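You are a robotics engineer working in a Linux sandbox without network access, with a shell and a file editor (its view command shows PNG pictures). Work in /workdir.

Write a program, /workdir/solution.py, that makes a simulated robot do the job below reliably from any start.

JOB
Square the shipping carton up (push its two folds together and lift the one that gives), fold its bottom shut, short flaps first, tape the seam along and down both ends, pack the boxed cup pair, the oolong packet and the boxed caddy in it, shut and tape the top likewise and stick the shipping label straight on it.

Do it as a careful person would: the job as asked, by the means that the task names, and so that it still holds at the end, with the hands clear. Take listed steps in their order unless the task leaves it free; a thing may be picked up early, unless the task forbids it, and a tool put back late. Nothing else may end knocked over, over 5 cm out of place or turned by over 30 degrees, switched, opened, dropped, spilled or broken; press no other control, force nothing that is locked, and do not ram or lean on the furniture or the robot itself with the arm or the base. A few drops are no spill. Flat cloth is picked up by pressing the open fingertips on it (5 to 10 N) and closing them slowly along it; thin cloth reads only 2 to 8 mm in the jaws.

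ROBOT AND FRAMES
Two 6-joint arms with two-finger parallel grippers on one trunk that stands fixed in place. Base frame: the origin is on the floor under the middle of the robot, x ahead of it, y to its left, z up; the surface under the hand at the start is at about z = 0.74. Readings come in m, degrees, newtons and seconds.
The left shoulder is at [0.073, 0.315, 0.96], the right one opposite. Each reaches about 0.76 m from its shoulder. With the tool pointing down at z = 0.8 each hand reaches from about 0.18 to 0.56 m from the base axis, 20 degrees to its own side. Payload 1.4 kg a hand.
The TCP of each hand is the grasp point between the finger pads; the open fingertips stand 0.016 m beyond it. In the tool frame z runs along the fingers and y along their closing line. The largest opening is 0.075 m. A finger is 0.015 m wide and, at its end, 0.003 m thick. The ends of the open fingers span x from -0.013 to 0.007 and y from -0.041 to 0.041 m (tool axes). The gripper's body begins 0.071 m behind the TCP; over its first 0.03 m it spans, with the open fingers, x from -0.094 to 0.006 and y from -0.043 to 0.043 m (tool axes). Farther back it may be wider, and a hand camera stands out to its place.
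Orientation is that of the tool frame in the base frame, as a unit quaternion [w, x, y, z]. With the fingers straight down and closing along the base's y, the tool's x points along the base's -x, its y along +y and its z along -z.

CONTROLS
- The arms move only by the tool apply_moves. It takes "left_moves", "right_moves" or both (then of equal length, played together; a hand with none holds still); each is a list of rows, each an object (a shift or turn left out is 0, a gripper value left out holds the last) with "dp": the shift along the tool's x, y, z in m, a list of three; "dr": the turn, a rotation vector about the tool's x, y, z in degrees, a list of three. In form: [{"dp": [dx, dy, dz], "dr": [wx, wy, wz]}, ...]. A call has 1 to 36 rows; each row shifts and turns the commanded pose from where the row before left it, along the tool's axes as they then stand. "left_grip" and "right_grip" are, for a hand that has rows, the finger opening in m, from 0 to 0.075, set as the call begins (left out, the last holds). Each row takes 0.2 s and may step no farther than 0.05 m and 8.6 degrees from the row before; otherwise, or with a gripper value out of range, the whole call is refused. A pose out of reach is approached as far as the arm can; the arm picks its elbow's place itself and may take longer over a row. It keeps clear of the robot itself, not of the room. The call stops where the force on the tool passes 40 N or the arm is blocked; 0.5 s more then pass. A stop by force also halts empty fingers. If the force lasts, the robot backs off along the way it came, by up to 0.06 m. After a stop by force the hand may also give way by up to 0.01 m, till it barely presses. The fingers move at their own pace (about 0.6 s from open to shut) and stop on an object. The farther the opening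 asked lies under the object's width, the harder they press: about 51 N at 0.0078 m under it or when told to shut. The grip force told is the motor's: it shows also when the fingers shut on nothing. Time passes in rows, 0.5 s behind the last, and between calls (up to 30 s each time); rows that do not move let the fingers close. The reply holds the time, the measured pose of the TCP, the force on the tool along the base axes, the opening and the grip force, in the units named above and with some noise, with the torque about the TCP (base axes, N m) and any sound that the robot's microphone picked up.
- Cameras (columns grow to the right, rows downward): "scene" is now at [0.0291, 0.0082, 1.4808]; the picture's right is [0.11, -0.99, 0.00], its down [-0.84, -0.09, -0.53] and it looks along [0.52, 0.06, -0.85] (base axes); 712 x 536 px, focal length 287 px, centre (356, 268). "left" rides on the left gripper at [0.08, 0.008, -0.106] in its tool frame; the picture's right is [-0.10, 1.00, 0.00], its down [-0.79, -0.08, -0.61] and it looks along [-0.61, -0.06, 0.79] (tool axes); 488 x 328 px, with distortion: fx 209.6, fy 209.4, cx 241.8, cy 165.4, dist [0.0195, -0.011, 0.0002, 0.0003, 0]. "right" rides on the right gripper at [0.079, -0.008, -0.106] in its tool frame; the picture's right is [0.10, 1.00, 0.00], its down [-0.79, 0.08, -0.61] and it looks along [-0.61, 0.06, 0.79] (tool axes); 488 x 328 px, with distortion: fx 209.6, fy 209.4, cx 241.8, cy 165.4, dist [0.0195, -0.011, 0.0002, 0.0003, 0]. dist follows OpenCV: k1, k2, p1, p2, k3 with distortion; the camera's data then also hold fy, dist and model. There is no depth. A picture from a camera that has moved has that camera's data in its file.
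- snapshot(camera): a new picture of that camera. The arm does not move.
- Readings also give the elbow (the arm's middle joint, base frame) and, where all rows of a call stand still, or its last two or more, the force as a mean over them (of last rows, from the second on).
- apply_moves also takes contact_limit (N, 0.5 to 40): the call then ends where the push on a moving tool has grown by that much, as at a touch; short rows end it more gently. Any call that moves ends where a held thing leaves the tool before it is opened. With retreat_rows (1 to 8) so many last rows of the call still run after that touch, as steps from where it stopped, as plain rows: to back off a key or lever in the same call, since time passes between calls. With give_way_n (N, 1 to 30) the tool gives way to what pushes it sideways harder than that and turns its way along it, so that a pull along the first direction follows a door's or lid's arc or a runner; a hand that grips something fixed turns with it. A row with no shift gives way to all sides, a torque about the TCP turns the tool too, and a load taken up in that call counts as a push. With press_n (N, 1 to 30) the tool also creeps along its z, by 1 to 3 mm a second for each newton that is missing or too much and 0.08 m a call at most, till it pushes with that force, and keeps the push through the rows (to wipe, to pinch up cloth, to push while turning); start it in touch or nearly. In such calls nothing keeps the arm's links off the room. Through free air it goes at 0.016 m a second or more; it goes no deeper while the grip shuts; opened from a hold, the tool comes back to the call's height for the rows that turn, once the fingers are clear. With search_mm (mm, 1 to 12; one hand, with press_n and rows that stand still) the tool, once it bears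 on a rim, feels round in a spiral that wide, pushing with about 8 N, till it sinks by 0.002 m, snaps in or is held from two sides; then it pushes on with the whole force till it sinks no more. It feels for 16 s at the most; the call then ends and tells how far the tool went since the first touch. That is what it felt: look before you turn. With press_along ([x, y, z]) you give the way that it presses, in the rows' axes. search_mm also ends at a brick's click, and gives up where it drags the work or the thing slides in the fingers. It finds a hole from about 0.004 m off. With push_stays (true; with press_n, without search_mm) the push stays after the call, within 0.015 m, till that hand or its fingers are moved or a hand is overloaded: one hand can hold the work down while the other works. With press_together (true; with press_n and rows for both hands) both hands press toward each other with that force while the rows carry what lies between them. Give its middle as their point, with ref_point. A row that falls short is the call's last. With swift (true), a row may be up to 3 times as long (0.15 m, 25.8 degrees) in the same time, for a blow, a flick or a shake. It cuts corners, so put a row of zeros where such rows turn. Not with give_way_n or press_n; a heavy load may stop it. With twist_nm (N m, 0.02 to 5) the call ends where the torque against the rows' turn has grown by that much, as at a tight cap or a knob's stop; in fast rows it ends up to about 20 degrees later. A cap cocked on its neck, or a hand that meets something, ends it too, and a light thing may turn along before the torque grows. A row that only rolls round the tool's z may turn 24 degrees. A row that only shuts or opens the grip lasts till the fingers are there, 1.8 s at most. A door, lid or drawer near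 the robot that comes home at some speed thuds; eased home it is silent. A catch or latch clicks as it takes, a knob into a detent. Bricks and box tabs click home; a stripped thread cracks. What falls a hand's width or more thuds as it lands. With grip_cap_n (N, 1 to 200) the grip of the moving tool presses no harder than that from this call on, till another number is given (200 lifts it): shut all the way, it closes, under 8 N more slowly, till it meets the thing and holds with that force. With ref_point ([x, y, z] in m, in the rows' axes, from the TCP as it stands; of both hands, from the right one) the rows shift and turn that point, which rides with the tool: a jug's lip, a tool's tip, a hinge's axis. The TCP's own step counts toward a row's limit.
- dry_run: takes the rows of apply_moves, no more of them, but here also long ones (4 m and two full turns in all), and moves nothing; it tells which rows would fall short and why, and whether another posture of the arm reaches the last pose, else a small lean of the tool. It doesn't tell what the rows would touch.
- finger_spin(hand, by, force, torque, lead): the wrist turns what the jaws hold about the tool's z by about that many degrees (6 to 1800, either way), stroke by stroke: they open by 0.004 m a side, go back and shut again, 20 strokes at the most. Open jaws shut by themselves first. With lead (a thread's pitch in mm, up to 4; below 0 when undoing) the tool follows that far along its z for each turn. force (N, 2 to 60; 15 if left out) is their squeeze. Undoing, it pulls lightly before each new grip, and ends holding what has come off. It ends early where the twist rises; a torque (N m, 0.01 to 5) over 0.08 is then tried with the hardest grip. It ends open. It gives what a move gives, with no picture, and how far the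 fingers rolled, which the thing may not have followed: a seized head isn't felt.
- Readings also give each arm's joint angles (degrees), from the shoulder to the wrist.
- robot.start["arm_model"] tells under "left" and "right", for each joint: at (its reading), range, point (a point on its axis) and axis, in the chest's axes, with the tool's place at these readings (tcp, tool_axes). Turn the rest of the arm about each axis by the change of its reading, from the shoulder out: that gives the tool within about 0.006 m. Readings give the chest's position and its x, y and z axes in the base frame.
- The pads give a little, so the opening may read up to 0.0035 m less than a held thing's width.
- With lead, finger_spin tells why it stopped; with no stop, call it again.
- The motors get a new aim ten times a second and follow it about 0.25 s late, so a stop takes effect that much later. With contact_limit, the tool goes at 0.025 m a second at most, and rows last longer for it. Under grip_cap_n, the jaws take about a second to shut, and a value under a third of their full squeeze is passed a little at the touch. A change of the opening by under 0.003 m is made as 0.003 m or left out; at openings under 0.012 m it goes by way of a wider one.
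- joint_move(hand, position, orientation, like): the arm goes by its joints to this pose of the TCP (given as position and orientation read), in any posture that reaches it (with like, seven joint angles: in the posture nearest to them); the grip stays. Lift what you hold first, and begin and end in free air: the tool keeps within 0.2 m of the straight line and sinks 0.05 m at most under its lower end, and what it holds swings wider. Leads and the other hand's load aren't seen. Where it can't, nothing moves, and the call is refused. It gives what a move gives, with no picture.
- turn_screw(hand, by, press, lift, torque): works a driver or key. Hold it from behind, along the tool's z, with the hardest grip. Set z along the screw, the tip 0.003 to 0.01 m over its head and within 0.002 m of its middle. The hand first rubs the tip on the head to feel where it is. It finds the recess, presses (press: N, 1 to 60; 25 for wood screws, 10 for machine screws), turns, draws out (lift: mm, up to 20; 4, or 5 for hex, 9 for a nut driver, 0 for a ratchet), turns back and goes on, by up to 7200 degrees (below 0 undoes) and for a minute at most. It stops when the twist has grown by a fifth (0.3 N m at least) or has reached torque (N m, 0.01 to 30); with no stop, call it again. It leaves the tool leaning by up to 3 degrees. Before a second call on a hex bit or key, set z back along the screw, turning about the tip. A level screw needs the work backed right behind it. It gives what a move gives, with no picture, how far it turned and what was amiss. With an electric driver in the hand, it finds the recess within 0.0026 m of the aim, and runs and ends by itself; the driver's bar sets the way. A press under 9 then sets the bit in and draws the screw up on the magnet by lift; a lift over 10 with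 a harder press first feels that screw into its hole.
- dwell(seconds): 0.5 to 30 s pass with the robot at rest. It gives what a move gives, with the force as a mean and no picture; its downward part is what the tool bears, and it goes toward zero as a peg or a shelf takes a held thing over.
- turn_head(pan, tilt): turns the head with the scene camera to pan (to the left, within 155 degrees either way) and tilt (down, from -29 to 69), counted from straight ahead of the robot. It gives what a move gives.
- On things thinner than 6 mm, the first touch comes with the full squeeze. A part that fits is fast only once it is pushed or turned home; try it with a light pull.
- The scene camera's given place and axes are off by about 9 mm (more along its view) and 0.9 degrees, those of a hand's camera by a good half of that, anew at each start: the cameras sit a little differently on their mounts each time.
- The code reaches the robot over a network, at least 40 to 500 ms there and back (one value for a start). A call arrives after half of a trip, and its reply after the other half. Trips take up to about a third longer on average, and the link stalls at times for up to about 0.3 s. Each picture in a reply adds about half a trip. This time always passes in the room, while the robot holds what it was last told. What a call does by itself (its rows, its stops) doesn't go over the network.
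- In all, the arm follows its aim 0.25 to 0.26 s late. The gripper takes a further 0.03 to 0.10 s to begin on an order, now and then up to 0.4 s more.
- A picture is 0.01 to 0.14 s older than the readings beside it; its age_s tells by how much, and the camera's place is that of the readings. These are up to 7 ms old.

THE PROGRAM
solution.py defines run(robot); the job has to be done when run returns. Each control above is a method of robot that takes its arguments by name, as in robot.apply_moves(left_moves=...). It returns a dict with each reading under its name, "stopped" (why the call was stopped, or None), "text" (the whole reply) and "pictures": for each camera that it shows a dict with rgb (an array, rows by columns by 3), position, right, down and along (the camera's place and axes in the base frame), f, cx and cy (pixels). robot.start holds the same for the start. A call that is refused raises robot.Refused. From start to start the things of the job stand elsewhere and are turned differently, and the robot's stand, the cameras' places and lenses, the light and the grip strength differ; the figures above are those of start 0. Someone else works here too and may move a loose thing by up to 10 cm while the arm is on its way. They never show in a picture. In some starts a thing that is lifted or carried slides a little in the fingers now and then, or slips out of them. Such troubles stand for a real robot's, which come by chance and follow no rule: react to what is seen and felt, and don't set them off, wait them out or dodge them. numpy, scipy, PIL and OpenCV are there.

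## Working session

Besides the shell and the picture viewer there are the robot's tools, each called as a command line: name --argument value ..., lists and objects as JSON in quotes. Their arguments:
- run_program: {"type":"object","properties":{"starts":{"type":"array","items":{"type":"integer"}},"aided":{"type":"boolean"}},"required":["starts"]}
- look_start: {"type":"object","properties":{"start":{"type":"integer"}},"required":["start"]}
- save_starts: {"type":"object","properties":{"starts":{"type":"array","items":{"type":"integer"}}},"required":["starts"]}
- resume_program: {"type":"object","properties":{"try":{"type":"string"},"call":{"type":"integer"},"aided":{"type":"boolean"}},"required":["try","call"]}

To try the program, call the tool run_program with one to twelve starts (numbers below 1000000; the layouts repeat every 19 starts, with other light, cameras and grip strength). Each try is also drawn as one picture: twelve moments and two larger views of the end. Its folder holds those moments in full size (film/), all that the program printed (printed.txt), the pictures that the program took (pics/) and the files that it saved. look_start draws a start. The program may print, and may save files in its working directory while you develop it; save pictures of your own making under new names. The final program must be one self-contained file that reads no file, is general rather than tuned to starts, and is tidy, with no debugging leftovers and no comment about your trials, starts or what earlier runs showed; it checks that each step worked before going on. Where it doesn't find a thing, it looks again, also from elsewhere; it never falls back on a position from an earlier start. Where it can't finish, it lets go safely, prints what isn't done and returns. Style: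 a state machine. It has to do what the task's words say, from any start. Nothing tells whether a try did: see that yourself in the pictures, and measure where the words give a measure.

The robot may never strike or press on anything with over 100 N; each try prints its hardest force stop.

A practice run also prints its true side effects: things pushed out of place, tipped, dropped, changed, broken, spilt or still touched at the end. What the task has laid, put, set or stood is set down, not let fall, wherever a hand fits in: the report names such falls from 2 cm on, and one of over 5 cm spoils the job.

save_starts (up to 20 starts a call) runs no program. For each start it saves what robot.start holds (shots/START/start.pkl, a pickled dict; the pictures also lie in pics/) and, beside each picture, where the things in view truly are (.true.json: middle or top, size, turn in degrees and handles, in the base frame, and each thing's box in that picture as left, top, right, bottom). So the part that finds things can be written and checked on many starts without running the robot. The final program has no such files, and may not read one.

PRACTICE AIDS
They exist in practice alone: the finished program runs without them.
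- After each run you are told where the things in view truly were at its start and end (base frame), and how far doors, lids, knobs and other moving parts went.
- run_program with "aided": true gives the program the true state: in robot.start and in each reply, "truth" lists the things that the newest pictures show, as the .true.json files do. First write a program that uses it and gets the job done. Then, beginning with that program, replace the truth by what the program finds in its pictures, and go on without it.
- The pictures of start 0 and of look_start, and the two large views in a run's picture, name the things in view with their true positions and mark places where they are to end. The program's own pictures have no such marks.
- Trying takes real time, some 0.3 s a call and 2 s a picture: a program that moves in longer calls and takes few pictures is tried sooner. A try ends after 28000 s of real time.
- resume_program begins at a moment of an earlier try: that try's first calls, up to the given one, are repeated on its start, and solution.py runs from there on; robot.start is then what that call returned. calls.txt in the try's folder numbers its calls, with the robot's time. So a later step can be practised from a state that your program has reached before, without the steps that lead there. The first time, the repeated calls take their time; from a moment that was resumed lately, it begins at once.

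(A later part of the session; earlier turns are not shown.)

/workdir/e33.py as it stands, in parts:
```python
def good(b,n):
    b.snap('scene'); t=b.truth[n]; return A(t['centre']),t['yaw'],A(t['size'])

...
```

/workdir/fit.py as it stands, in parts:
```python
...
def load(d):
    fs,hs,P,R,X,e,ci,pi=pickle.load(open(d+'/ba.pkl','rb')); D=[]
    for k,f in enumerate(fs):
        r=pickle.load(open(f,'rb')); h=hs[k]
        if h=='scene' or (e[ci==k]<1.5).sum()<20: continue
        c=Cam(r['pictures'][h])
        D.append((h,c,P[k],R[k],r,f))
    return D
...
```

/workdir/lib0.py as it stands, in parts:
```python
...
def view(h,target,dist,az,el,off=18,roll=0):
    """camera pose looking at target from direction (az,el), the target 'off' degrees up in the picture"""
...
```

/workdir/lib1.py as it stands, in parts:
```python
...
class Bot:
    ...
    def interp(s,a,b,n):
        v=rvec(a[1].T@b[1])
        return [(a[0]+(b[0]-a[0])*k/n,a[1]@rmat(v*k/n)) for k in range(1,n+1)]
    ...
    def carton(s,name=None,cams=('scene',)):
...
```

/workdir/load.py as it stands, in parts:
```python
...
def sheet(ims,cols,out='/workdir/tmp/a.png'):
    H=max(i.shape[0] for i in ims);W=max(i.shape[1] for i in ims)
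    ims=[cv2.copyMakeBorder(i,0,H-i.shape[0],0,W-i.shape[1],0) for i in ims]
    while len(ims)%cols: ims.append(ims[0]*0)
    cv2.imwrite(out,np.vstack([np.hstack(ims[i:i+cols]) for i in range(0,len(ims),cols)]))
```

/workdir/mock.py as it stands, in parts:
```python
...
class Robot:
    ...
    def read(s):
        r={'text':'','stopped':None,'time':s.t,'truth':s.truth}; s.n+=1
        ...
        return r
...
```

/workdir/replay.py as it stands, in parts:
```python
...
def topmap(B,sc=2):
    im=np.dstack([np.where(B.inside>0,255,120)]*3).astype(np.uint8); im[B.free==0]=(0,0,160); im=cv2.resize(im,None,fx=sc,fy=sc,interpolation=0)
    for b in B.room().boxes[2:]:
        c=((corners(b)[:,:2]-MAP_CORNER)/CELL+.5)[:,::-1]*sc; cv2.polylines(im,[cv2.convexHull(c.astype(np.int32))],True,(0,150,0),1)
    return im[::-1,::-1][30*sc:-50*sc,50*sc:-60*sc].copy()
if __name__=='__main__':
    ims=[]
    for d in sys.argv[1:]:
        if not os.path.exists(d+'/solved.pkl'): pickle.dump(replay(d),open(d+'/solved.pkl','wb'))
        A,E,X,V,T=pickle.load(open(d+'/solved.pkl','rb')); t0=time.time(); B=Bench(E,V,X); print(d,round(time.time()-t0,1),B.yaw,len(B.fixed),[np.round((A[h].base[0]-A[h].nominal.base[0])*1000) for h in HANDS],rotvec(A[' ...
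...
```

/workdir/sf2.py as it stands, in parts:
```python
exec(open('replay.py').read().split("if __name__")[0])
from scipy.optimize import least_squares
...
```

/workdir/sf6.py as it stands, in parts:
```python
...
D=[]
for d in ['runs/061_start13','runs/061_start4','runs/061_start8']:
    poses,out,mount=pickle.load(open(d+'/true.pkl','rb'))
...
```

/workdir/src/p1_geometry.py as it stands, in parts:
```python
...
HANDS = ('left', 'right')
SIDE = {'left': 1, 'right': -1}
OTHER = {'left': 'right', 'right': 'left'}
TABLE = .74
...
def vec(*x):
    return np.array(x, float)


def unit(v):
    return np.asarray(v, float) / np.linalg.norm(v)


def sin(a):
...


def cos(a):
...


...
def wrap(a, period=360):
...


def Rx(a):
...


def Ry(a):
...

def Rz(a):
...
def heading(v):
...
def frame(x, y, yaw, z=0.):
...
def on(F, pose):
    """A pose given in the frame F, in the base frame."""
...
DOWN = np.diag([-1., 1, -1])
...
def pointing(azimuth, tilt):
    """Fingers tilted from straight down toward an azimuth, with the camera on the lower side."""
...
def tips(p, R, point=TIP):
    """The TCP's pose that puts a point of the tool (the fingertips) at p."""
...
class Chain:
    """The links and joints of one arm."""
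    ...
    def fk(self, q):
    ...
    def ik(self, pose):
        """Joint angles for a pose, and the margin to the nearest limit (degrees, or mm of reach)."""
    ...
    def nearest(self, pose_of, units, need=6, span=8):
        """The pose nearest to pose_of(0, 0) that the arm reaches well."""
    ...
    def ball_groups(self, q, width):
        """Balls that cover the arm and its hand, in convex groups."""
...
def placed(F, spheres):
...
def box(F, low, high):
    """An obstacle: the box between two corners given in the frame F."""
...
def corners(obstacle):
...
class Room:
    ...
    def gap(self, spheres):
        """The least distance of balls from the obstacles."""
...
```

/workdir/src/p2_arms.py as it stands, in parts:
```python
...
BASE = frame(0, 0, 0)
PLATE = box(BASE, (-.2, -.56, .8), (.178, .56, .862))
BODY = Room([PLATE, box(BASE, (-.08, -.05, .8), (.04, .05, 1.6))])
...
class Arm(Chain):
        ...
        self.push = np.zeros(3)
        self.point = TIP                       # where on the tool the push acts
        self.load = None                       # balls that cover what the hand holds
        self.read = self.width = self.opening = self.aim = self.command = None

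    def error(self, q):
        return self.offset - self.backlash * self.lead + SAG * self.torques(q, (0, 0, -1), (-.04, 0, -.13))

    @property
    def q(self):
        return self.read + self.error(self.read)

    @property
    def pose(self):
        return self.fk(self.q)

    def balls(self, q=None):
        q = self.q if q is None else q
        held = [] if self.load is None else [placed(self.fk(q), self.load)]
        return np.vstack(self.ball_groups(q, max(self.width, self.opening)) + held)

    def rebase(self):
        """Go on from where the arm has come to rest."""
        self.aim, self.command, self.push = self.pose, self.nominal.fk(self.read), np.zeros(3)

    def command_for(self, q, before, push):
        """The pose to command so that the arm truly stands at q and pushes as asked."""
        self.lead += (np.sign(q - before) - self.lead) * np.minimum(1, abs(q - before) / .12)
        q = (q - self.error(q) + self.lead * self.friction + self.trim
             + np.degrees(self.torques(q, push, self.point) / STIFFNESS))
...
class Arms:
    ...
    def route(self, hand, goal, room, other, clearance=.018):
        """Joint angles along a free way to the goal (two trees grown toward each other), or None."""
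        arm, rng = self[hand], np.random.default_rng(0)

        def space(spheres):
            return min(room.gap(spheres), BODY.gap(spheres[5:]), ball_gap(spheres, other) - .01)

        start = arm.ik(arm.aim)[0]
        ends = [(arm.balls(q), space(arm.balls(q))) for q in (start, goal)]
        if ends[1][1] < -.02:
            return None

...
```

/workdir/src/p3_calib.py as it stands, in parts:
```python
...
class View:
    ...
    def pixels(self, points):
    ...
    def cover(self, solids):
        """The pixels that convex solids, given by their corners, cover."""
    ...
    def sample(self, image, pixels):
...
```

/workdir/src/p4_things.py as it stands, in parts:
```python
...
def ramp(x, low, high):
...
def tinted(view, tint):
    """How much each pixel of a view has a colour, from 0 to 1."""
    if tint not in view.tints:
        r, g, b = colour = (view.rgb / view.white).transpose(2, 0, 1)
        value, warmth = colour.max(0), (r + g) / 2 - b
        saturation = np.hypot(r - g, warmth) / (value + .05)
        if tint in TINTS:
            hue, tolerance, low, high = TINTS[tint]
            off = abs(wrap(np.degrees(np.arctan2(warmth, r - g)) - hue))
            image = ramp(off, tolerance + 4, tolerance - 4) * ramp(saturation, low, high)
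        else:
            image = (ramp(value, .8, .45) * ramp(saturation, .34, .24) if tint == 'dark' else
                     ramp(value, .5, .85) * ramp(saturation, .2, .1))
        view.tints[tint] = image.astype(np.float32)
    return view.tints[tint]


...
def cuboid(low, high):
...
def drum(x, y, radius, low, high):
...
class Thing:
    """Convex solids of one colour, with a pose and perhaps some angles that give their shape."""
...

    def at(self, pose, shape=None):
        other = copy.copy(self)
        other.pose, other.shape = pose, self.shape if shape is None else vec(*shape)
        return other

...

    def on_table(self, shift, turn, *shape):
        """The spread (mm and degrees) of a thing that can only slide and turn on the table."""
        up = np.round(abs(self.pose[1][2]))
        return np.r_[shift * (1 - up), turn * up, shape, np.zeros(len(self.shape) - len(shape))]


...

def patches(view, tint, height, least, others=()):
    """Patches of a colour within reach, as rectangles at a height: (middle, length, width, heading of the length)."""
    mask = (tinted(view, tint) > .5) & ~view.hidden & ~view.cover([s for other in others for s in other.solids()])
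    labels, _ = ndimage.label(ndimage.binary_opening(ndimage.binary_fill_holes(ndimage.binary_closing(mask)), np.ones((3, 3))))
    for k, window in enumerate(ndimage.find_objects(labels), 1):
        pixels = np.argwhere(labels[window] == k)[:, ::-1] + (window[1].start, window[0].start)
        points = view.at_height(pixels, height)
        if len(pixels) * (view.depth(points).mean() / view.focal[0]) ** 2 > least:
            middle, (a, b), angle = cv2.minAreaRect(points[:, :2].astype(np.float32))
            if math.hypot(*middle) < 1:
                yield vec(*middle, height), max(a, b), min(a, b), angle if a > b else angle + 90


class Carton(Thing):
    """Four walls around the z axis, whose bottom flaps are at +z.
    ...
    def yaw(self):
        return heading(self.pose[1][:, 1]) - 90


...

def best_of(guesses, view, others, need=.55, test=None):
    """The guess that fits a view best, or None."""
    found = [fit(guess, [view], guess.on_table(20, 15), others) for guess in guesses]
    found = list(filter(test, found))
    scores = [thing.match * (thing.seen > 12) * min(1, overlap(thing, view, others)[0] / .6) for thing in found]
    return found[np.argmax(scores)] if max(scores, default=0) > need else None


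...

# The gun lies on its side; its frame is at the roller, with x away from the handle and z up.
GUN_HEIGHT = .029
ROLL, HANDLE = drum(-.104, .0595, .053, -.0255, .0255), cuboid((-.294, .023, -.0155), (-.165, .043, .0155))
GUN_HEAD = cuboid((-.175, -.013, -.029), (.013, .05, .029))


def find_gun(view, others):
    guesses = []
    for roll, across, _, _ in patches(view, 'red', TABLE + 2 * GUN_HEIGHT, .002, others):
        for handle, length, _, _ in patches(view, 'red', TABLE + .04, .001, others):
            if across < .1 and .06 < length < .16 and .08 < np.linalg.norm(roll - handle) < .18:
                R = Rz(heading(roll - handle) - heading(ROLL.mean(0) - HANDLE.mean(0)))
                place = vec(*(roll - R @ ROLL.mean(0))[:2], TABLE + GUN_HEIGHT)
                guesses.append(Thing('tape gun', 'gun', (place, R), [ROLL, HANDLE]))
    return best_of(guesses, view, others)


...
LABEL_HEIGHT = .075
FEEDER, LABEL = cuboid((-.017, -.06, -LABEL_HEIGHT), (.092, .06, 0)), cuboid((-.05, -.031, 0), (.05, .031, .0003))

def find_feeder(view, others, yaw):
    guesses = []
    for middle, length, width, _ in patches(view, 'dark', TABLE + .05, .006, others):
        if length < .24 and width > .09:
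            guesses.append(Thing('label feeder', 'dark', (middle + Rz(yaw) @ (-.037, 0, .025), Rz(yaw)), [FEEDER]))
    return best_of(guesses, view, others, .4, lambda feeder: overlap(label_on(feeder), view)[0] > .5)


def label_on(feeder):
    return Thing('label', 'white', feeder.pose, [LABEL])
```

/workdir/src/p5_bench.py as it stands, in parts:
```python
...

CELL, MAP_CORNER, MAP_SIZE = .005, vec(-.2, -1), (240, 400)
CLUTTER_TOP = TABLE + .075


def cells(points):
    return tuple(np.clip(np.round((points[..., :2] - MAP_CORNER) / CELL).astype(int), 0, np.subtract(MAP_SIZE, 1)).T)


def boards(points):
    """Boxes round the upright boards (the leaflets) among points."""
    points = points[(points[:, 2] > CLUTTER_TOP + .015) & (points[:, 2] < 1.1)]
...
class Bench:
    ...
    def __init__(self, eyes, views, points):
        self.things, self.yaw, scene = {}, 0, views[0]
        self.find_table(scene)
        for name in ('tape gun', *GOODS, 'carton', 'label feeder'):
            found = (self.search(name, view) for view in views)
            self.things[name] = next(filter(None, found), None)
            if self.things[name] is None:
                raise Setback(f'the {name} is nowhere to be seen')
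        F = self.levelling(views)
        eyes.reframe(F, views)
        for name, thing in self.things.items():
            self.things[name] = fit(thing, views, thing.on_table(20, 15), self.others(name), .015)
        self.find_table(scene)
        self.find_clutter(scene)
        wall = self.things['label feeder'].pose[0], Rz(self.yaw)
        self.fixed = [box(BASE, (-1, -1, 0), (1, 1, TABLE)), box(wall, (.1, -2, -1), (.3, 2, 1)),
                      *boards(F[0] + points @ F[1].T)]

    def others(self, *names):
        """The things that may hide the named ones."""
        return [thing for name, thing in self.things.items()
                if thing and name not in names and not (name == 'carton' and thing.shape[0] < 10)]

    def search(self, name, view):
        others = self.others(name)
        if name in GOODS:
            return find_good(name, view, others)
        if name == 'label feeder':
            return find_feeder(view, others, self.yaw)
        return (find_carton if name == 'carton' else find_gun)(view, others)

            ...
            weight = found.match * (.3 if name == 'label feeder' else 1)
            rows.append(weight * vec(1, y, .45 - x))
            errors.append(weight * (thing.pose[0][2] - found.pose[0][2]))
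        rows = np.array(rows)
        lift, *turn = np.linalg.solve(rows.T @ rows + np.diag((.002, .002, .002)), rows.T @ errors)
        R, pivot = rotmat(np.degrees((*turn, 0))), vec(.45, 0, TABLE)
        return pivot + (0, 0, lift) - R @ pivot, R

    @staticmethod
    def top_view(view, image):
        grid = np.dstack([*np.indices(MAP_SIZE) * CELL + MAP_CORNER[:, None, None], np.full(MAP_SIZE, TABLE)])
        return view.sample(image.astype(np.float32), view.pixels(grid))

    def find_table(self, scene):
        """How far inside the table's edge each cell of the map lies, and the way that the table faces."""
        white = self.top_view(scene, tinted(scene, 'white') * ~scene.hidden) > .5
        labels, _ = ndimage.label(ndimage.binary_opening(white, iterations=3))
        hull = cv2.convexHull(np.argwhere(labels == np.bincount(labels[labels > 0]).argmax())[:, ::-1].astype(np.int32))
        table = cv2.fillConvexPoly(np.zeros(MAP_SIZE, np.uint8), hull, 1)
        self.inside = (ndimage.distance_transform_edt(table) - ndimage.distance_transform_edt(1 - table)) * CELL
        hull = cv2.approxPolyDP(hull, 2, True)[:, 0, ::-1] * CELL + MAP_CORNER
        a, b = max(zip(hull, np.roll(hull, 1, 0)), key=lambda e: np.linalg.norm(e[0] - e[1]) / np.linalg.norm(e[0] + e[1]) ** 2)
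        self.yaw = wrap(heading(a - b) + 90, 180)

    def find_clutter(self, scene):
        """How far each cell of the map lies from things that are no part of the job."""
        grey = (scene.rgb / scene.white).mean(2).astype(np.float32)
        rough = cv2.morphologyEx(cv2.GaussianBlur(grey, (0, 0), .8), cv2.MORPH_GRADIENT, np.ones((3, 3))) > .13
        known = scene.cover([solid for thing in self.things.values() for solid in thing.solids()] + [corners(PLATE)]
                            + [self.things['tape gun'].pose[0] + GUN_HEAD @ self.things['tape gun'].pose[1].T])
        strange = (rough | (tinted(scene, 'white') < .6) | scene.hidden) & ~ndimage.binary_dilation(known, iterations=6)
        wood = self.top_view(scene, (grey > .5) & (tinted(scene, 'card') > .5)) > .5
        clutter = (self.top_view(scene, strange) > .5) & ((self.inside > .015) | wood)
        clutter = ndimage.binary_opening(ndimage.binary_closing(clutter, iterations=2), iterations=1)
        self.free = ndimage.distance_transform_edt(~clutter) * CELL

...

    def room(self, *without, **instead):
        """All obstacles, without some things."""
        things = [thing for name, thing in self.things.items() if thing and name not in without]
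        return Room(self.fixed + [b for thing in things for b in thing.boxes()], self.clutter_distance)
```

```bash
cd /workdir; cat > t.py <<'E'
exec(open('replay.py').read().split("if __name__")[0])
ims=[]
for d in ['runs/061_start13','runs/007_start2','runs/061_start4']:
    A,E,X,V,T=pickle.load(open(d+'/solved.pkl','rb')); S=V[0]; print(E.white)
    ims+=[S.rgb[60:420,:,::-1].copy(),(np.dstack([tinted(S,'dark'),tinted(S,'white'),tinted(S,'card')])*255*(1-.6*S.hidden[...,None])).astype(np.uint8)[60:420]]
    print([(np.round(p[0],2),np.round(p[1:],2)) for p in patches(S,'dark',.79,.006)])
sheet(ims,2)
E
python3 t.py
```

```text
{'scene': array([188.864, 174.   , 159.5  ]), 'right': array([188.   , 176.   , 160.471]), 'left': array([175.173, 156.   , 139.47 ])}
[(array([0.69, 0.58, 0.79]), array([ 0.41,  0.13, 46.93])), (array([ 0.59, -0.63,  0.79]), array([  0.47,   0.23, 111.59])), (array([ 0.57, -0.27,  0.79]), array([0.18, 0.16, 7.25])), (array([0.36, 0.52, 0.79]), array([ 0.11,  0.09, 99.09])), (array([0.29, 0.38, 0.79]), array([  0.11,   0.09, 111.78]))]
{'scene': array([159.845, 163.   , 160.036]), 'right': array([167.   , 167.   , 160.815]), 'left': array([195.767, 200.   , 194.313])}
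[(array([0.81, 0.55, 0.79]), array([ 0.37,  0.11, 34.15])), (array([ 0.67, -0.53,  0.79]), array([  0.57,   0.24, 102.45])), (array([0.22, 0.7 , 0.79]), array([ 0.22,  0.05, 27.62])), (array([ 0.47, -0.62,  0.79]), array([  0.4 ,   0.15, 132.16])), (array([0.22, 0.08, 0.79]), array([ 0.97,  0.04, 90.  ]))]
{'scene': array([222.802, 209.   , 187.379]), 'right': array([218.238, 214.   , 194.069]), 'left': array([203.846, 203.   , 189.531])}
[(array([ 0.75, -0.32,  0.79]), array([ 0.2 ,  0.19, 14.88])), (array([0.52, 0.62, 0.79]), array([ 0.31,  0.11, 93.96])), (array([0.2 , 0.7 , 0.79]), array([ 0.27,  0.07, 25.81])), (array([0.25, 0.11, 0.79]), array([ 1.  ,  0.13, 90.08]))]
```

View /workdir/tmp/a.png

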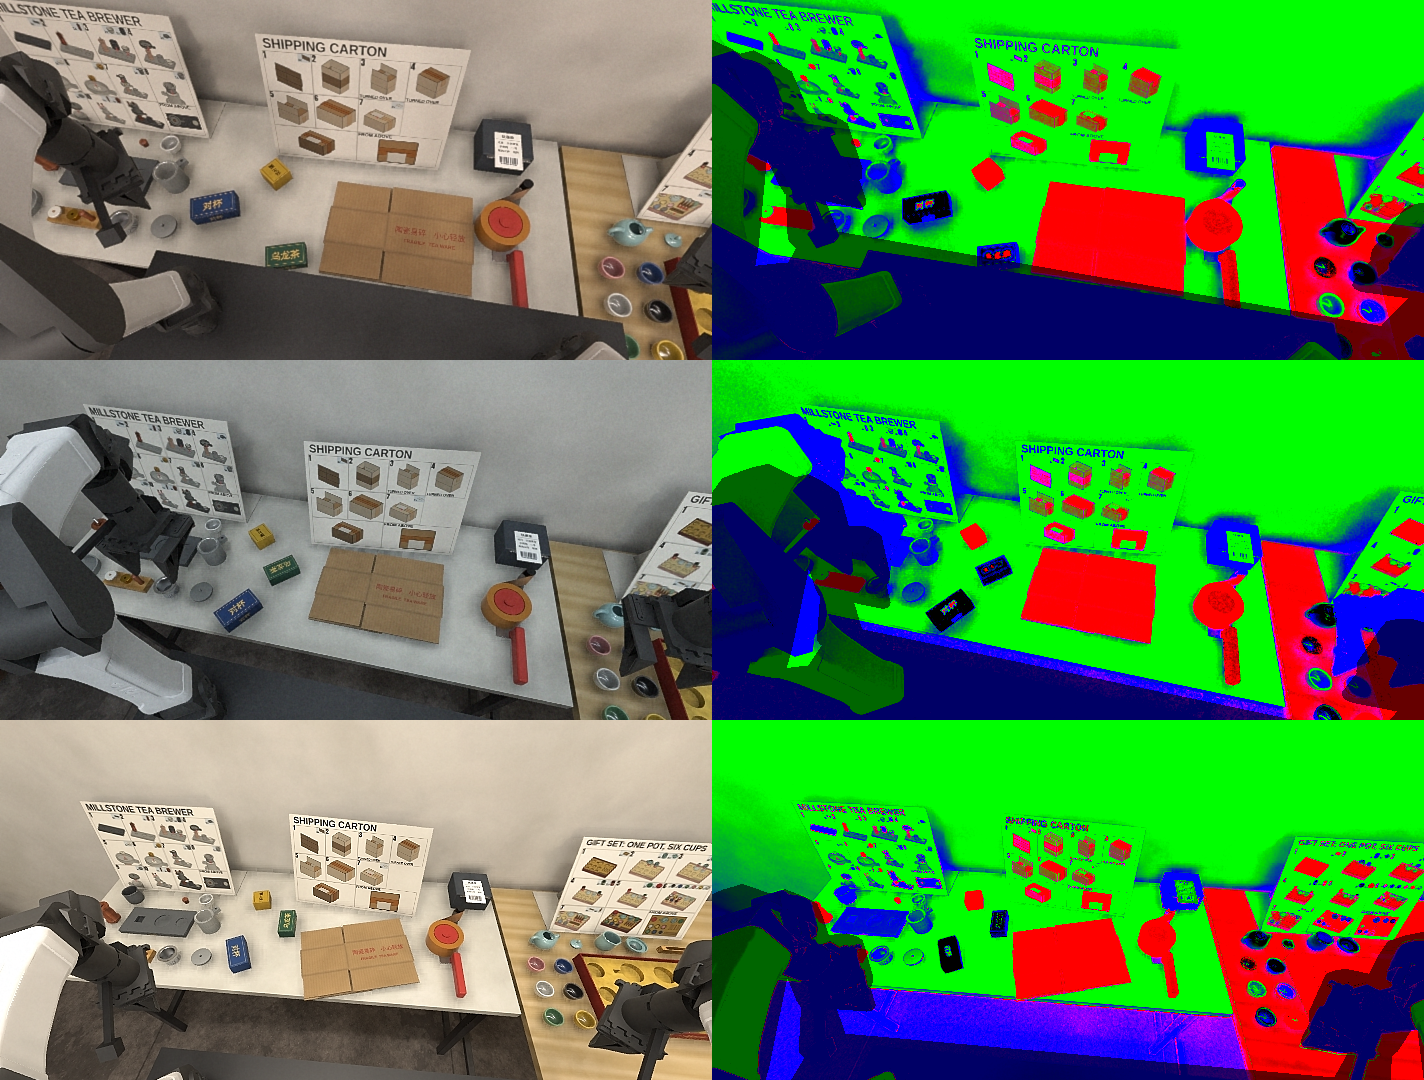

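```bash
cd /workdir; python3 - <<'E'
s=open('src/p4_things.py').read()
a=s.index('def find_feeder'); b=s.index('def label_on')
s=s[:a]+'''def find_feeder(view, others):
    """Looks for a white label on a dark top."""
    dark = top_view(view, tinted(view, 'dark') * ~view.hidden, TABLE + LABEL_HEIGHT)
    white = top_view(view, tinted(view, 'white') * ~view.hidden, TABLE + LABEL_HEIGHT)
    best = -1, None
    for yaw in range(-60, 61, 10):
        x, y = np.tensordot(Rz(yaw)[:2, :2].T, np.mgrid[-22:23, -22:23] * CELL, 1)
        label = (abs(x) < .045) & (abs(y) < .027)
        top = (x > -.02) & (x < .088) & (abs(y) < .056) & ((x > .055) | (abs(y) > .035))
        score = np.minimum(cv2.filter2D(dark, -1, top / top.sum()), cv2.filter2D(white, -1, label / label.sum()) + .15)
        if score.max() > best[0]:
            place = MAP_CORNER + CELL * vec(*np.unravel_index(score.argmax(), score.shape))
            best = score.max(), frame(*place, yaw, TABLE + LABEL_HEIGHT)
    return best_of([Thing('label feeder', 'dark', best[1], [FEEDER])], view, others, .3) if best[0] > .75 else None


'''+s[b:]
s=s.replace(", need=.55, test=None):",", need=.55):").replace("    found = list(filter(test, found))\n","")
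s=s.replace("def patches(","""CELL, MAP_CORNER, MAP_SIZE = .005, vec(-.2, -1), (240, 400)
GRID = np.dstack(np.indices(MAP_SIZE)) * CELL + MAP_CORNER


def top_view(view, image, height=TABLE):
    \"\"\"A picture as a map of the level plane at some height.\"\"\"
    return view.sample(image.astype(np.float32), view.pixels(np.dstack([GRID, np.full(MAP_SIZE, height)])))


def patches(""",1)
s=s.replace("ramp(value, .8, .45) * ramp(saturation, .34, .24)","ramp(value, .72, .45) * ramp(saturation, .4, .3)")
open('src/p4_things.py','w').write(s)
s=open('src/p5_bench.py').read()
a=s.index('    @staticmethod'); b=s.index('    def find_clutter')
s=s[:a]+'''    def find_table(self, scene):
        """How far inside the table's edge each cell of the map lies, up to the feeder."""
        place, R = self.things['label feeder'].pose
        white = (top_view(scene, tinted(scene, 'white') * ~scene.hidden) > .5) & ((GRID - place[:2]) @ R[:2, 0] < 0)
        labels, _ = ndimage.label(ndimage.binary_opening(white, iterations=2))
        large = np.bincount(labels[labels > 0]) > .15 * (labels > 0).sum()
        hull = cv2.convexHull(np.argwhere(large[labels])[:, ::-1].astype(np.int32))
        table = cv2.fillConvexPoly(np.zeros(MAP_SIZE, np.uint8), hull, 1)
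        self.inside = (ndimage.distance_transform_edt(table) - ndimage.distance_transform_edt(1 - table)) * CELL

'''+s[b:]
for a,b in [("CELL, MAP_CORNER, MAP_SIZE = .005, vec(-.2, -1), (240, 400)\n",""),("self.top_view","top_view"),("self.things, self.yaw, scene = {}, 0, views[0]\n        self.find_table(scene)\n","self.things, scene = {}, views[0]\n"),
("""        if name == 'label feeder':
            return find_feeder(view, others, self.yaw)
        return (find_carton if name == 'carton' else find_gun)(view, others)""","""        return {'carton': find_carton, 'tape gun': find_gun, 'label feeder': find_feeder}[name](view, others)"""),
("wall = self.things['label feeder'].pose[0], Rz(self.yaw)","wall = self.things['label feeder'].pose"),("(.1, -2, -1)","(.11, -2, -1)")]:
    assert a in s,a; s=s.replace(a,b)
open('src/p5_bench.py','w').write(s)
E
sed -i 's/B.yaw,//' replay.py; python3 replay.py runs/061_start13 runs/061_start4 runs/061_start8 runs/007_start2 runs/007_start17 | grep -v "boxed\|oolong"
```

```text
runs/061_start13 3.7 3 [array([ 2.,  2., -0.]), array([-20.,  -6.,  -0.])] [ 0.437 -0.719  0.   ]
    tape gun       [ 4.4 -1.4  0. ] 0.6 m0.78 n453
    carton         [ 3.8 -2.8  0. ] -0.1 m0.98 n3669
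    label feeder   [ 2.9 -2.6  0. ] 0.6 m0.68 n581
runs/061_start4 4.4 5 [array([-6., -1., -6.]), array([-16.,   2.,  -3.])] [-0.042 -1.642  0.   ]
    tape gun       [-9.4  2.3  0. ] -0.3 m0.86 n1110
    carton         [-9.6  3.3  0. ] -0.1 m0.98 n5171
    label feeder   [-8.9  4.3  0. ] 0.4 m0.73 n454
runs/061_start8 4.0 3 [array([-7.,  0., -0.]), array([-7., -1., -1.])] [ 0.187 -0.853  0.   ]
    tape gun       [-4.9 -4.3  0. ] -0.1 m0.72 n1120
    carton         [-2.1 -3.9  0. ] -0.1 m0.99 n4480
    label feeder   [-6.3 -6.1  0. ] 0.2 m0.77 n531
runs/007_start2 3.9 3 [array([-3., -1., -3.]), array([-11.,  -0.,  -1.])] [ 0.182 -0.617  0.   ]
    tape gun       [-11.3  -4.6   0. ] -0.9 m0.76 n935
    carton         [-9.1 -2.6  0. ] -0.7 m0.87 n4991
    label feeder   [-13.1  -1.2   0. ] -0.2 m0.65 n554
runs/007_start17 4.1 3 [array([ 2.,  2., -1.]), array([-3., -3.,  0.])] [ 0.012 -0.637  0.   ]
    tape gun       [-4.9  2.4  0. ] 0.1 m0.60 n1266
    carton         [-5.3  1.6  0. ] 0.2 m0.88 n4959
    label feeder   [-6.9  4.5  0. ] 0.2 m0.66 n629
```

View /workdir/tmp/a.png

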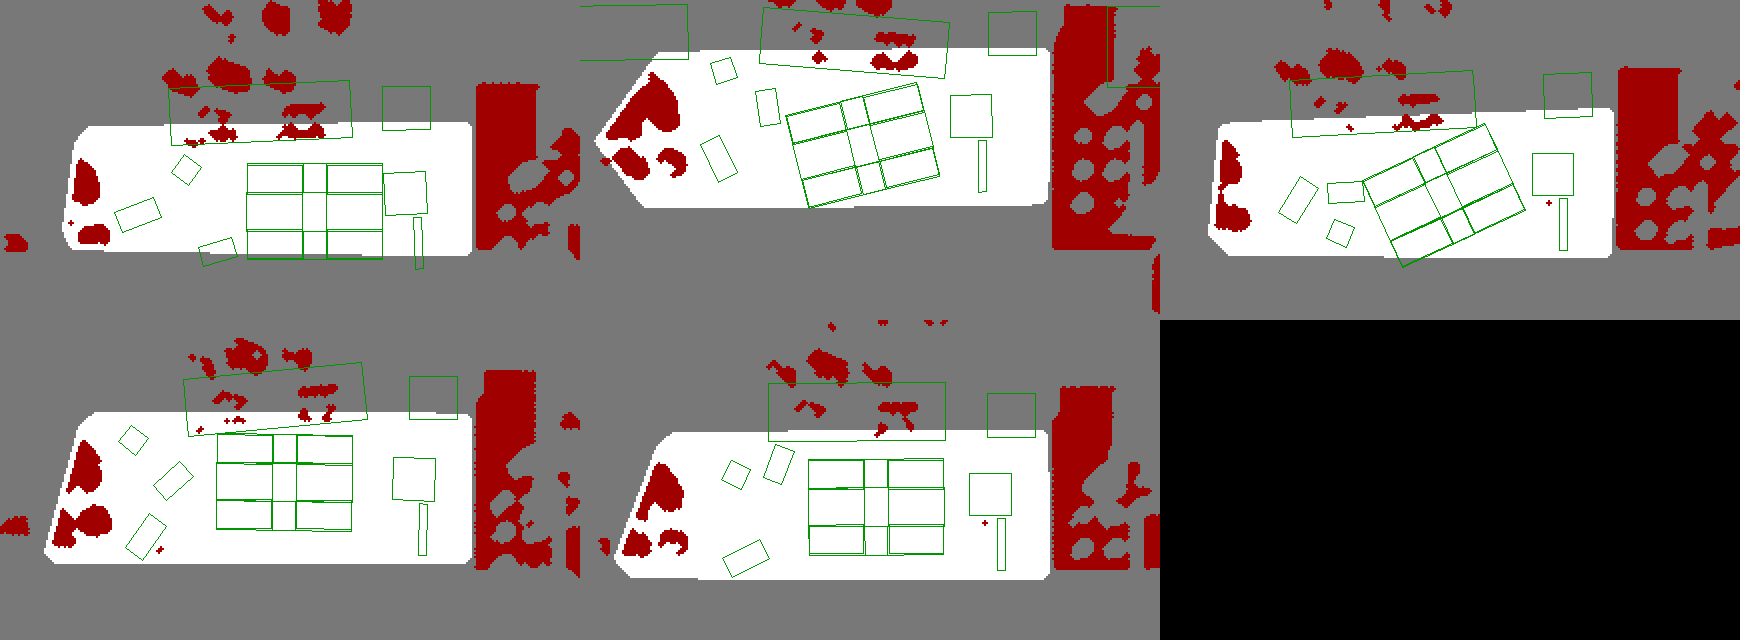

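```bash
cd /workdir; python3 - <<'E'
s=open('src/p4_things.py').read()
R=[("""    def at(self, pose, shape=None):""",'''    def dots(self):
        """Points spread over it, as balls of no size."""
        grids = [middle + vec(*itertools.product(*[np.linspace(-h, h, 1 + math.ceil(h / .018)) if h > .003 else (0,)
                                                   for h in half])) @ axes.T for middle, axes, half in self.boxes()]
        return np.pad(np.vstack(grids), ((0, 0), (0, 1)))

    def at(self, pose, shape=None):'''),
("""    def on_table(self""","""    @property
    def yaw(self):
        return heading(self.pose[1][:, 1]) - 90

    def on_table(self"""),
("""    @property
    def yaw(self):
        return heading(self.pose[1][:, 1]) - 90


def find_carton""","""    @property
    def flat(self):
        return self.shape[0] < 25


def find_carton"""),
("""# The gun lies on its side; its frame is at the roller, with x away from the handle and z up.
GUN_HEIGHT = .029
ROLL, HANDLE = drum(-.104, .0595, .053, -.0255, .0255), cuboid((-.294, .023, -.0155), (-.165, .043, .0155))
GUN_HEAD = cuboid((-.175, -.013, -.029), (.013, .05, .029))
""",'''class Gun(Thing):
    """The tape gun.  Its frame is at the roller, with x away from the handle and z along the roller."""
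    HEIGHT = .029
    ROLL, HANDLE = drum(-.104, .0595, .053, -.0255, .0255), cuboid((-.294, .023, -.0155), (-.165, .043, .0155))

    def __init__(self, pose):
        super().__init__('tape gun', 'gun', pose, [self.ROLL, self.HANDLE])

    def boxes(self):
        roll = [box(on(self.pose, frame(-.104, .0595, a)), (-.046, -.027, -.026), (.046, .027, .026)) for a in (0, 60, 120)]
        return roll + [super().boxes()[1], box(self.pose, (-.165, -.008, -.029), (.012, .03, .026))]
'''),
("2 * GUN_HEIGHT","2 * Gun.HEIGHT"),("heading(ROLL.mean(0) - HANDLE.mean(0))","heading(Gun.ROLL.mean(0) - Gun.HANDLE.mean(0))"),
("""                place = vec(*(roll - R @ ROLL.mean(0))[:2], TABLE + GUN_HEIGHT)
                guesses.append(Thing('tape gun', 'gun', (place, R), [ROLL, HANDLE]))""","""                guesses.append(Gun((vec(*(roll - R @ Gun.ROLL.mean(0))[:2], TABLE + Gun.HEIGHT), R)))"""),
("return heading(self.pose[1][:, 1]) - 90","return wrap(heading(self.pose[1][:, 1]) - 90)"),
]
for a,b in R:
    assert a in s,a; s=s.replace(a,b)
s+='''

def find_near(thing, view, others):
    """Looks for a thing of known shape that may have been moved along the table."""
    worth = (2 * tinted(view, thing.tint) - 1) * ~view.hidden * ~view.cover([s for other in others for s in other.solids()])
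    solids, shifts = [s - thing.pose[0] for s in thing.solids()], np.arange(-.125, .13, .025)
    moves = [(thing.pose[0] + (x, y, 0), Rz(turn)) for x in shifts for y in shifts for turn in (-40, -20, 0, 20, 40)]
    moves.sort(key=lambda m: -worth[view.cover([m[0] + s @ m[1].T for s in solids])].sum())
    return best_of([thing.at((p, R @ thing.pose[1])) for p, R in moves[:3]], view, others, .45)
'''
open('src/p4_things.py','w').write(s)
s=open('src/p5_bench.py').read()
R=[("""        self.find_table(scene)
        self.find_clutter(scene)
        wall = self.things['label feeder'].pose
        self.fixed = [box(BASE, (-1, -1, 0), (1, 1, TABLE)), box(wall, (.11, -2, -1), (.3, 2, 1)),
                      *boards(F[0] + points @ F[1].T)]
""","""        wall = box(self.things['label feeder'].pose, (.11, -2, -1), (.3, 2, 1))
        self.fixed = [wall, *boards(F[0] + points @ F[1].T)]
        self.find_table(scene)
        self.find_clutter(scene)
"""),
("thing.shape[0] < 10","thing.flat"),
("""        known = scene.cover([solid for thing in self.things.values() for solid in thing.solids()] + [corners(PLATE)]
                            + [self.things['tape gun'].pose[0] + GUN_HEAD @ self.things['tape gun'].pose[1].T])
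""","""        known = scene.cover([corners(b) for b in self.room().boxes[1:] + [PLATE]])
"""),
("""        clutter = (top_view(scene, strange) > .5) & ((self.inside > .015) | wood)
        clutter = ndimage.binary_opening(ndimage.binary_closing(clutter, iterations=2), iterations=1)
        self.free = ndimage.distance_transform_edt(~clutter) * CELL
""","""        clutter = (top_view(scene, strange) > .5) & ((self.inside > .015) | wood)
        clutter = ndimage.binary_opening(ndimage.binary_closing(clutter, iterations=2), iterations=1)
        labels, _ = ndimage.label(clutter)
        clutter &= np.bincount(labels.ravel())[labels] * CELL ** 2 > .0008
        clutter |= (self.inside < 0) & (abs(GRID[..., 1]) > .5)
        self.free = ndimage.distance_transform_edt(~clutter) * CELL
"""),
("""    def room(self, *without, **instead):
        \"\"\"All obstacles, without some things.\"\"\"""","""    def room(self, *without):
        \"\"\"All obstacles but the table, without some things.\"\"\""""),
]
for a,b in R:
    assert a in s,a; s=s.replace(a,b)
open('src/p5_bench.py','w').write(s)
s=open('src/p2_arms.py').read()
R=[("""    def balls(self, q=None):
        q = self.q if q is None else q
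        held = [] if self.load is None else [placed(self.fk(q), self.load)]
        return np.vstack(self.ball_groups(q, max(self.width, self.opening)) + held)
""",'''    def balls(self, q=None):
        q = self.q if q is None else q
        held = [] if self.load is None else [placed(self.fk(q), self.load)]
        return np.vstack(self.ball_groups(q, max(self.width, self.opening)) + held)

    def ease(self, pose, room, width=0., clearance=.02):
        """1 for a pose that is well within reach and clear of obstacles, 0 for one that only just is."""
        q, margin = self.ik(pose)
        if margin < 0:
            return margin / 6
        spheres = np.vstack(self.ball_groups(q, width))
        return min(1, margin / 6, room.gap(spheres) / clearance, BODY.gap(spheres[5:]) / .012)
'''),
("        arm, rng = self[hand], np.random.default_rng(0)\n","        arm, rng, room = self[hand], np.random.default_rng(0), room + [box(BASE, (-1, -1, 0), (1, 1, TABLE))]\n")]
for a,b in R:
    assert a in s,a; s=s.replace(a,b)
open('src/p2_arms.py','w').write(s)
E
cat > src/p6_poses.py <<'E'

# ---------------------------------------------------------------- hand poses for the work
# Most are given in the carton's deck frame: y along the seam to the left, x away from the robot, z up,
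# with the origin in the middle at the height of the upper short flaps' hinges.

HINGE = Carton.WALL - Carton.BOARD             # from the carton's middle to those hinges
END = Carton.U + Carton.BOARD                  # from its middle to the outside of an end wall
LID = .0053                                    # from those hinges to the top of the shut carton
# the height of the carton's middle after 0 to 3 quarter turns: lying, bottom up, lying, upright
MIDDLE = TABLE + vec(.0735, .12, .0735, .0505)


def mirrored(x, y, z):
    """A vector for the left hand, and its mirror image for the right."""
    return {h: vec(x, SIDE[h] * y, z) for h in HANDS}


def pressing(arm, F, lift=0.):
    """Fingertips on the flat carton, whose middle is at F."""
    place = F[0] + F[1] @ (-.02, .11 * arm.side, .004 + lift)
    way = heading(place - arm.base[0])
    return arm.nearest(lambda turn, tilt: tips(place, pointing(way + turn, 8 + tilt)), (6, 3))


def clamping(arm, F, out=0., lift=0., splay=22):
    """Fingertips against an end wall from above, to slide the standing carton."""
    s = arm.side
    tilt = np.interp(-s * heading(F[1][:, 0]), (-60, 0, 60), (0, 20, 38))
    return arm.nearest(lambda i, j: on(F, tips((0, s * (END + .001 + out), lift - .025),
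                                               Ry(-tilt - i) @ Rx(-s * (splay + j)) @ DOWN)), (3, 1))


SPLAY, SPIN = 60, (-60, 44)                    # fingers 60 degrees from upright spin this far for a quarter turn


def spinning(hand, F, spin, out=0., lift=0.):
    """Fingertips against an end wall at F; the carton rolls with them as the hands spin."""
    s = SIDE[hand]
    return on(F, tips((0, s * (END + out), lift), Ry(-20) @ Rx(-s * SPLAY) @ DOWN @ Rz(-s * spin)))


def stop_pose(lift=0., out=0.):
    """The left fingertips on the table at the flat carton's left fold, in the frame of its lower long wall."""
    return tips((0, .107 + out, .002 + lift), Rx(-42) @ DOWN)


def raising(angle, radius=.142, tilt=42, depth=.016, lift=0.):
    """The right fingers at the fold that rises, in the same frame."""
    return tips((0, -Carton.U - radius * cos(angle), .0035 + radius * sin(angle) + lift), Rx(tilt) @ DOWN, vec(-.003, 0, depth))


def end_on(hand, roll, dip, forward):
    """The tool pointing in along the seam, its camera below and rolled toward the robot."""
    s = SIDE[hand]
    z = Rz(s * forward) @ Rx(s * dip) @ (0, -s, 0)
    camera = -vec(sin(roll), 0, cos(roll))
    x = unit(camera - z * (camera @ z))
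    return np.column_stack([x, np.cross(z, x), z])


def blade(hand, x, y, z, roll=15, width=0., back=.04):
    """The straight edge of the lower finger, some way back from its tip, on a short flap."""
    R = end_on(hand, roll, 20, 5)
    return tips((x, SIDE[hand] * y, z), R, vec(.006, -np.sign(R[2, 1]) * (width / 2 + .003 + .2 * back), .016 - back))


def on_flap(side, bend, y, radius, off):
    """A point just outside the far (1) or near (-1) long flap."""
    return side * (.072 - radius * sin(bend) + off * cos(bend)), y, .004 + radius * cos(bend) + off * sin(bend) / 2


def near_flap(hand, bend):
    s = SIDE[hand]
    return tips(on_flap(-1, bend, -s * .01, .056, .004), Ry(-35) @ Rx(-s * 25) @ DOWN)


def far_flap(hand, bend, y=.06):
    return tips(on_flap(1, bend, SIDE[hand] * y, .06, np.interp(bend, (0, 50), (.014, .006))), end_on(hand, 40, 25, 10),
                vec(.004, 0, .016))


# The gun is held from the far side for taping; the wrist reaches that grip only if the gun lies turned to the right.
TAPING_GRIP = vec(-.197, .033, -.006), Ry(-10) @ Rz(180) @ DOWN
UPRIGHT = vec([0, 0, -1], [0, -1, 0], [-1, 0, 0])


def roller(y, z, lean=0):
    """The gun's pose with its roller in the plane of the seam, and its handle leaning to the left."""
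    return vec(0, y, z), Rx(-lean) @ UPRIGHT


def bridging(z):
    """The open left fingers across the seam."""
    return tips((0, .055, z), pointing(-90, 38))


def holding_down(z):
    """The left fingertips on the far flap, beside the gun's way."""
    return tips((.054, 0, z), pointing(-143, 55))


def from_above(good, turn, tilt):
    """A grip on a good, in its frame."""
    return vec(0, 0, good.fixed_parts[0][:, 2].max() + .002), pointing(turn, tilt)


def pinching(azimuth, pitch):
    """Fingers that close up and down, with the camera on their left."""
    return Rz(azimuth) @ Ry(pitch) @ vec([0, 0, 1], [1, 0, 0], [0, 1, 0])


LABEL_X = -.036


def laying(angle, y=0., z=0.):
    """The right hand with the label, whose free end rests on the carton."""
    return tips((LABEL_X, .05 - .087 * cos(angle) + y, LID + .002 + .087 * sin(angle) + z), pinching(90, 28))


def rubbing(y, z):
    return tips((LABEL_X, y, LID + z), pointing(-90, 25))
E
sed -i 's/B.room().boxes\[2:\]/B.room().boxes[1:]/' replay.py;  python3 replay.py runs/061_start13 runs/061_start4 runs/061_start8 | grep -v "boxed\|oolong"
cat > t.py <<'E'
exec(open('load.py').read())
A={h:Chain(h) for h in HANDS}
def show(name,f,z,yaw=0):
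    print(name,yaw,'   y=',' '.join('%3d'%round(y*100) for y in np.arange(.24,-.15,-.03)))
    for x in np.arange(.48,.27,-.03):
        o=[]
        for y in np.arange(.24,-.15,-.03):
            F=frame(x,y,yaw,z); m=9
            for h,p in f(F):
                q,mm=A[h].ik(p); m=min(m,mm,BODY.gap(np.vstack(A[h].ball_groups(q,0))[5:])*500)
            o.append('%3d'%m if m>=0 else '  .')
        print('      %.2f     '%x,' '.join(o))
L=lambda F,*ps:[(h,on(F,p)) for h,p in ps]
show('square',lambda F:L(F,('left',stop_pose()),('right',raising(0)),('right',raising(90,.144,42,.004)),('right',raising(140,.144,30,.01))),TABLE)
show('roll',lambda F:[(h,spinning(h,F,a)) for h in HANDS for a in(-60,-10,44)],.9)
show('rollgrip',lambda F:[(h,spinning(h,F,-60,o)) for h in HANDS for o in(0,.02)],.8135)
def flaps(s):
    o=OTHER[s]
    return lambda F:L(F,(s,blade(s,-.022,.13,.058,10,.075,0)),(s,blade(s,-.022,.1,0,15,.075)),(s,blade(s,-.022,.1,0,66,.024)),(o,blade(o,-.018,.13,.058,15,0,0)),(o,blade(o,.034,.1,0)),(s,near_flap(s,5)),(s,near_flap(s,91)),(o,far_flap(o,-15,.13)),(o,far_flap(o,86)))
show('flapsB',flaps('left'),.9045); show('flapsT',flaps('right'),.8355)
tape=lambda F:L(F,*[('right',on(roller(*a),TAPING_GRIP)) for a in((-.14,-.045,5),(-.09,.022,0),(.08,.0175,42),(.1145,-.058,54),(.1145,-.058,24),(.16,.05,20))],('left',bridging(.075)),('left',bridging(0)),('left',holding_down(0)))
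show('tapeB',tape,.9045,60); show('tapeT',tape,.8355,60)
E
python3 t.py
```

```text
runs/061_start13 3.4 2 [array([ 2.,  2., -0.]), array([-20.,  -6.,  -0.])] [ 0.437 -0.719  0.   ]
    tape gun       [ 4.4 -1.4  0. ] 0.6 m0.78 n453
    carton         [ 3.8 -2.8  0. ] -0.1 m0.98 n3669
    label feeder   [ 2.9 -2.6  0. ] 0.6 m0.68 n581
runs/061_start4 3.6 4 [array([-6., -1., -6.]), array([-16.,   2.,  -3.])] [-0.042 -1.642  0.   ]
    tape gun       [-9.4  2.3  0. ] -0.3 m0.86 n1110
    carton         [-9.6  3.3  0. ] -0.1 m0.98 n5171
    label feeder   [-8.9  4.3  0. ] 0.4 m0.73 n454
runs/061_start8 3.4 2 [array([-7.,  0., -0.]), array([-7., -1., -1.])] [ 0.187 -0.853  0.   ]
    tape gun       [-4.9 -4.3  0. ] -0.1 m0.72 n1120
    carton         [-2.1 -3.9  0. ] -0.1 m0.99 n4480
    label feeder   [-6.3 -6.1  0. ] 0.2 m0.77 n531
square 0    y=  24  21  18  15  12   9   6   3   0  -3  -6  -9 -12 -15
      0.48        .   .   .   .   .   .   7   9   9   9   9   9   9   .
      0.45        .   .   .   .   1   9   9   9   9   9   9   9   9   9
      0.42        .   .   .   6   9   9   9   9   9   9   9   9   9   9
      0.39        .   .   8   9   9   9   9   9   9   9   9   9   9   9
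      0.36        .   7   9   9   9   9   9   9   9   9   9   9   9   9
      0.33        2   9   9   9   9   9   9   9   9   9   9   9   9   9
      0.30        5   5   5   5   5   5   5   5   5   5   5   5   5   5
roll 0    y=  24  21  18  15  12   9   6   3   0  -3  -6  -9 -12 -15
      0.48        .   2   9   9   9   9   9   9   9   9   9   9   9   9
      0.45        .   5   9   9   9   9   9   9   9   9   9   9   9   9
      0.42        .   7   9   9   9   9   9   9   9   9   9   9   9   9
      0.39        .   4   9   9   9   9   9   9   9   9   9   9   9   9
      0.36        .   0   9   9   9   9   9   9   9   9   9   9   9   9
      0.33        .   .   4   9   9   9   9   9   9   9   9   9   9   9
      0.30        .   .   .   9   9   9   9   9   9   9   9   9   9   9
rollgrip 0    y=  24  21  18  15  12   9   6   3   0  -3  -6  -9 -12 -15
      0.48        3   9   9   9   9   9   9   9   9   9   9   9   9   9
      0.45        0   7   9   9   9   9   9   9   9   9   9   9   9   9
      0.42        .   3   9   9   9   9   9   9   9   9   9   9   9   9
      0.39        .   0   7   9   9   9   9   9   9   9   9   9   9   9
      0.36        .   .   3   9   9   9   9   9   9   9   9   9   9   9
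      0.33        .   .   .   8   9   9   9   9   9   9   9   9   9   8
      0.30        .   .   .   3   9   9   9   9   9   9   9   9   9   3
flapsB 0    y=  24  21  18  15  12   9   6   3   0  -3  -6  -9 -12 -15
      0.48        .   .   .   .   .   7   9   9   6   .   .   .   .   .
      0.45        .   .   .   .   .   7   9   9   9   9   9   0   .   .
      0.42        .   .   .   .   .   6   9   9   9   9   9   6   .   .
      0.39        .   .   .   .   .   4   9   9   9   9   9   5   .   .
      0.36        .   .   .   .   .   1   9   9   9   9   9   4   .   .
      0.33        .   .   .   .   .   .   9   9   9   9   9   2   .   .
      0.30        .   .   .   .   .   .   7   7   7   7   7   .   .   .
flapsT 0    y=  24  21  18  15  12   9   6   3   0  -3  -6  -9 -12 -15
      0.48        .   .   .   .   .   .   9   9   9   9   9   9   8   .
      0.45        .   .   .   .   6   9   9   9   9   9   9   9   6   .
      0.42        .   .   .   .   8   9   9   9   9   9   9   9   3   .
      0.39        .   .   .   .   8   9   9   9   9   9   9   9   .   .
      0.36        .   .   .   .   4   6   6   6   6   6   6   6   .   .
      0.33        .   .   .   .   0   0   0   0   0   0   0   0   .   .
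      0.30        .   .   .   .   .   .   .   .   .   .   .   .   .   .
tapeB 60    y=  24  21  18  15  12   9   6   3   0  -3  -6  -9 -12 -15
      0.48        .   .   7   9   9   9   9   9   9   9   9   9   9   9
      0.45        .   7   6   6   6   6   7   7   7   9   9   9   9   7
      0.42        .   .   .   .   .   .   .   .   .   .   .   0   9   7
      0.39        .   .   .   .   .   .   .   .   .   .   .   .   0   2
      0.36        .   .   .   .   .   .   .   .   .   .   .   .   .   .
      0.33        .   .   .   .   .   .   .   .   .   .   .   .   .   .
      0.30        .   .   .   .   .   .   .   .   .   .   .   .   .   .
tapeT 60    y=  24  21  18  15  12   9   6   3   0  -3  -6  -9 -12 -15
      0.48        5   9   9   9   9   9   9   9   9   9   9   7   4   0
      0.45        9   8   7   7   7   7   7   7   7   9   9   7   3   .
      0.42        2   .   .   .   .   .   .   .   .   .   .   0   4   .
      0.39        .   .   .   .   .   .   .   .   .   .   .   .   0   .
      0.36        .   .   .   .   .   .   .   .   .   .   .   .   .   .
      0.33        .   .   .   .   .   .   .   .   .   .   .   .   .   .
      0.30        .   .   .   .   .   .   .   .   .   .   .   .   .   .
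```

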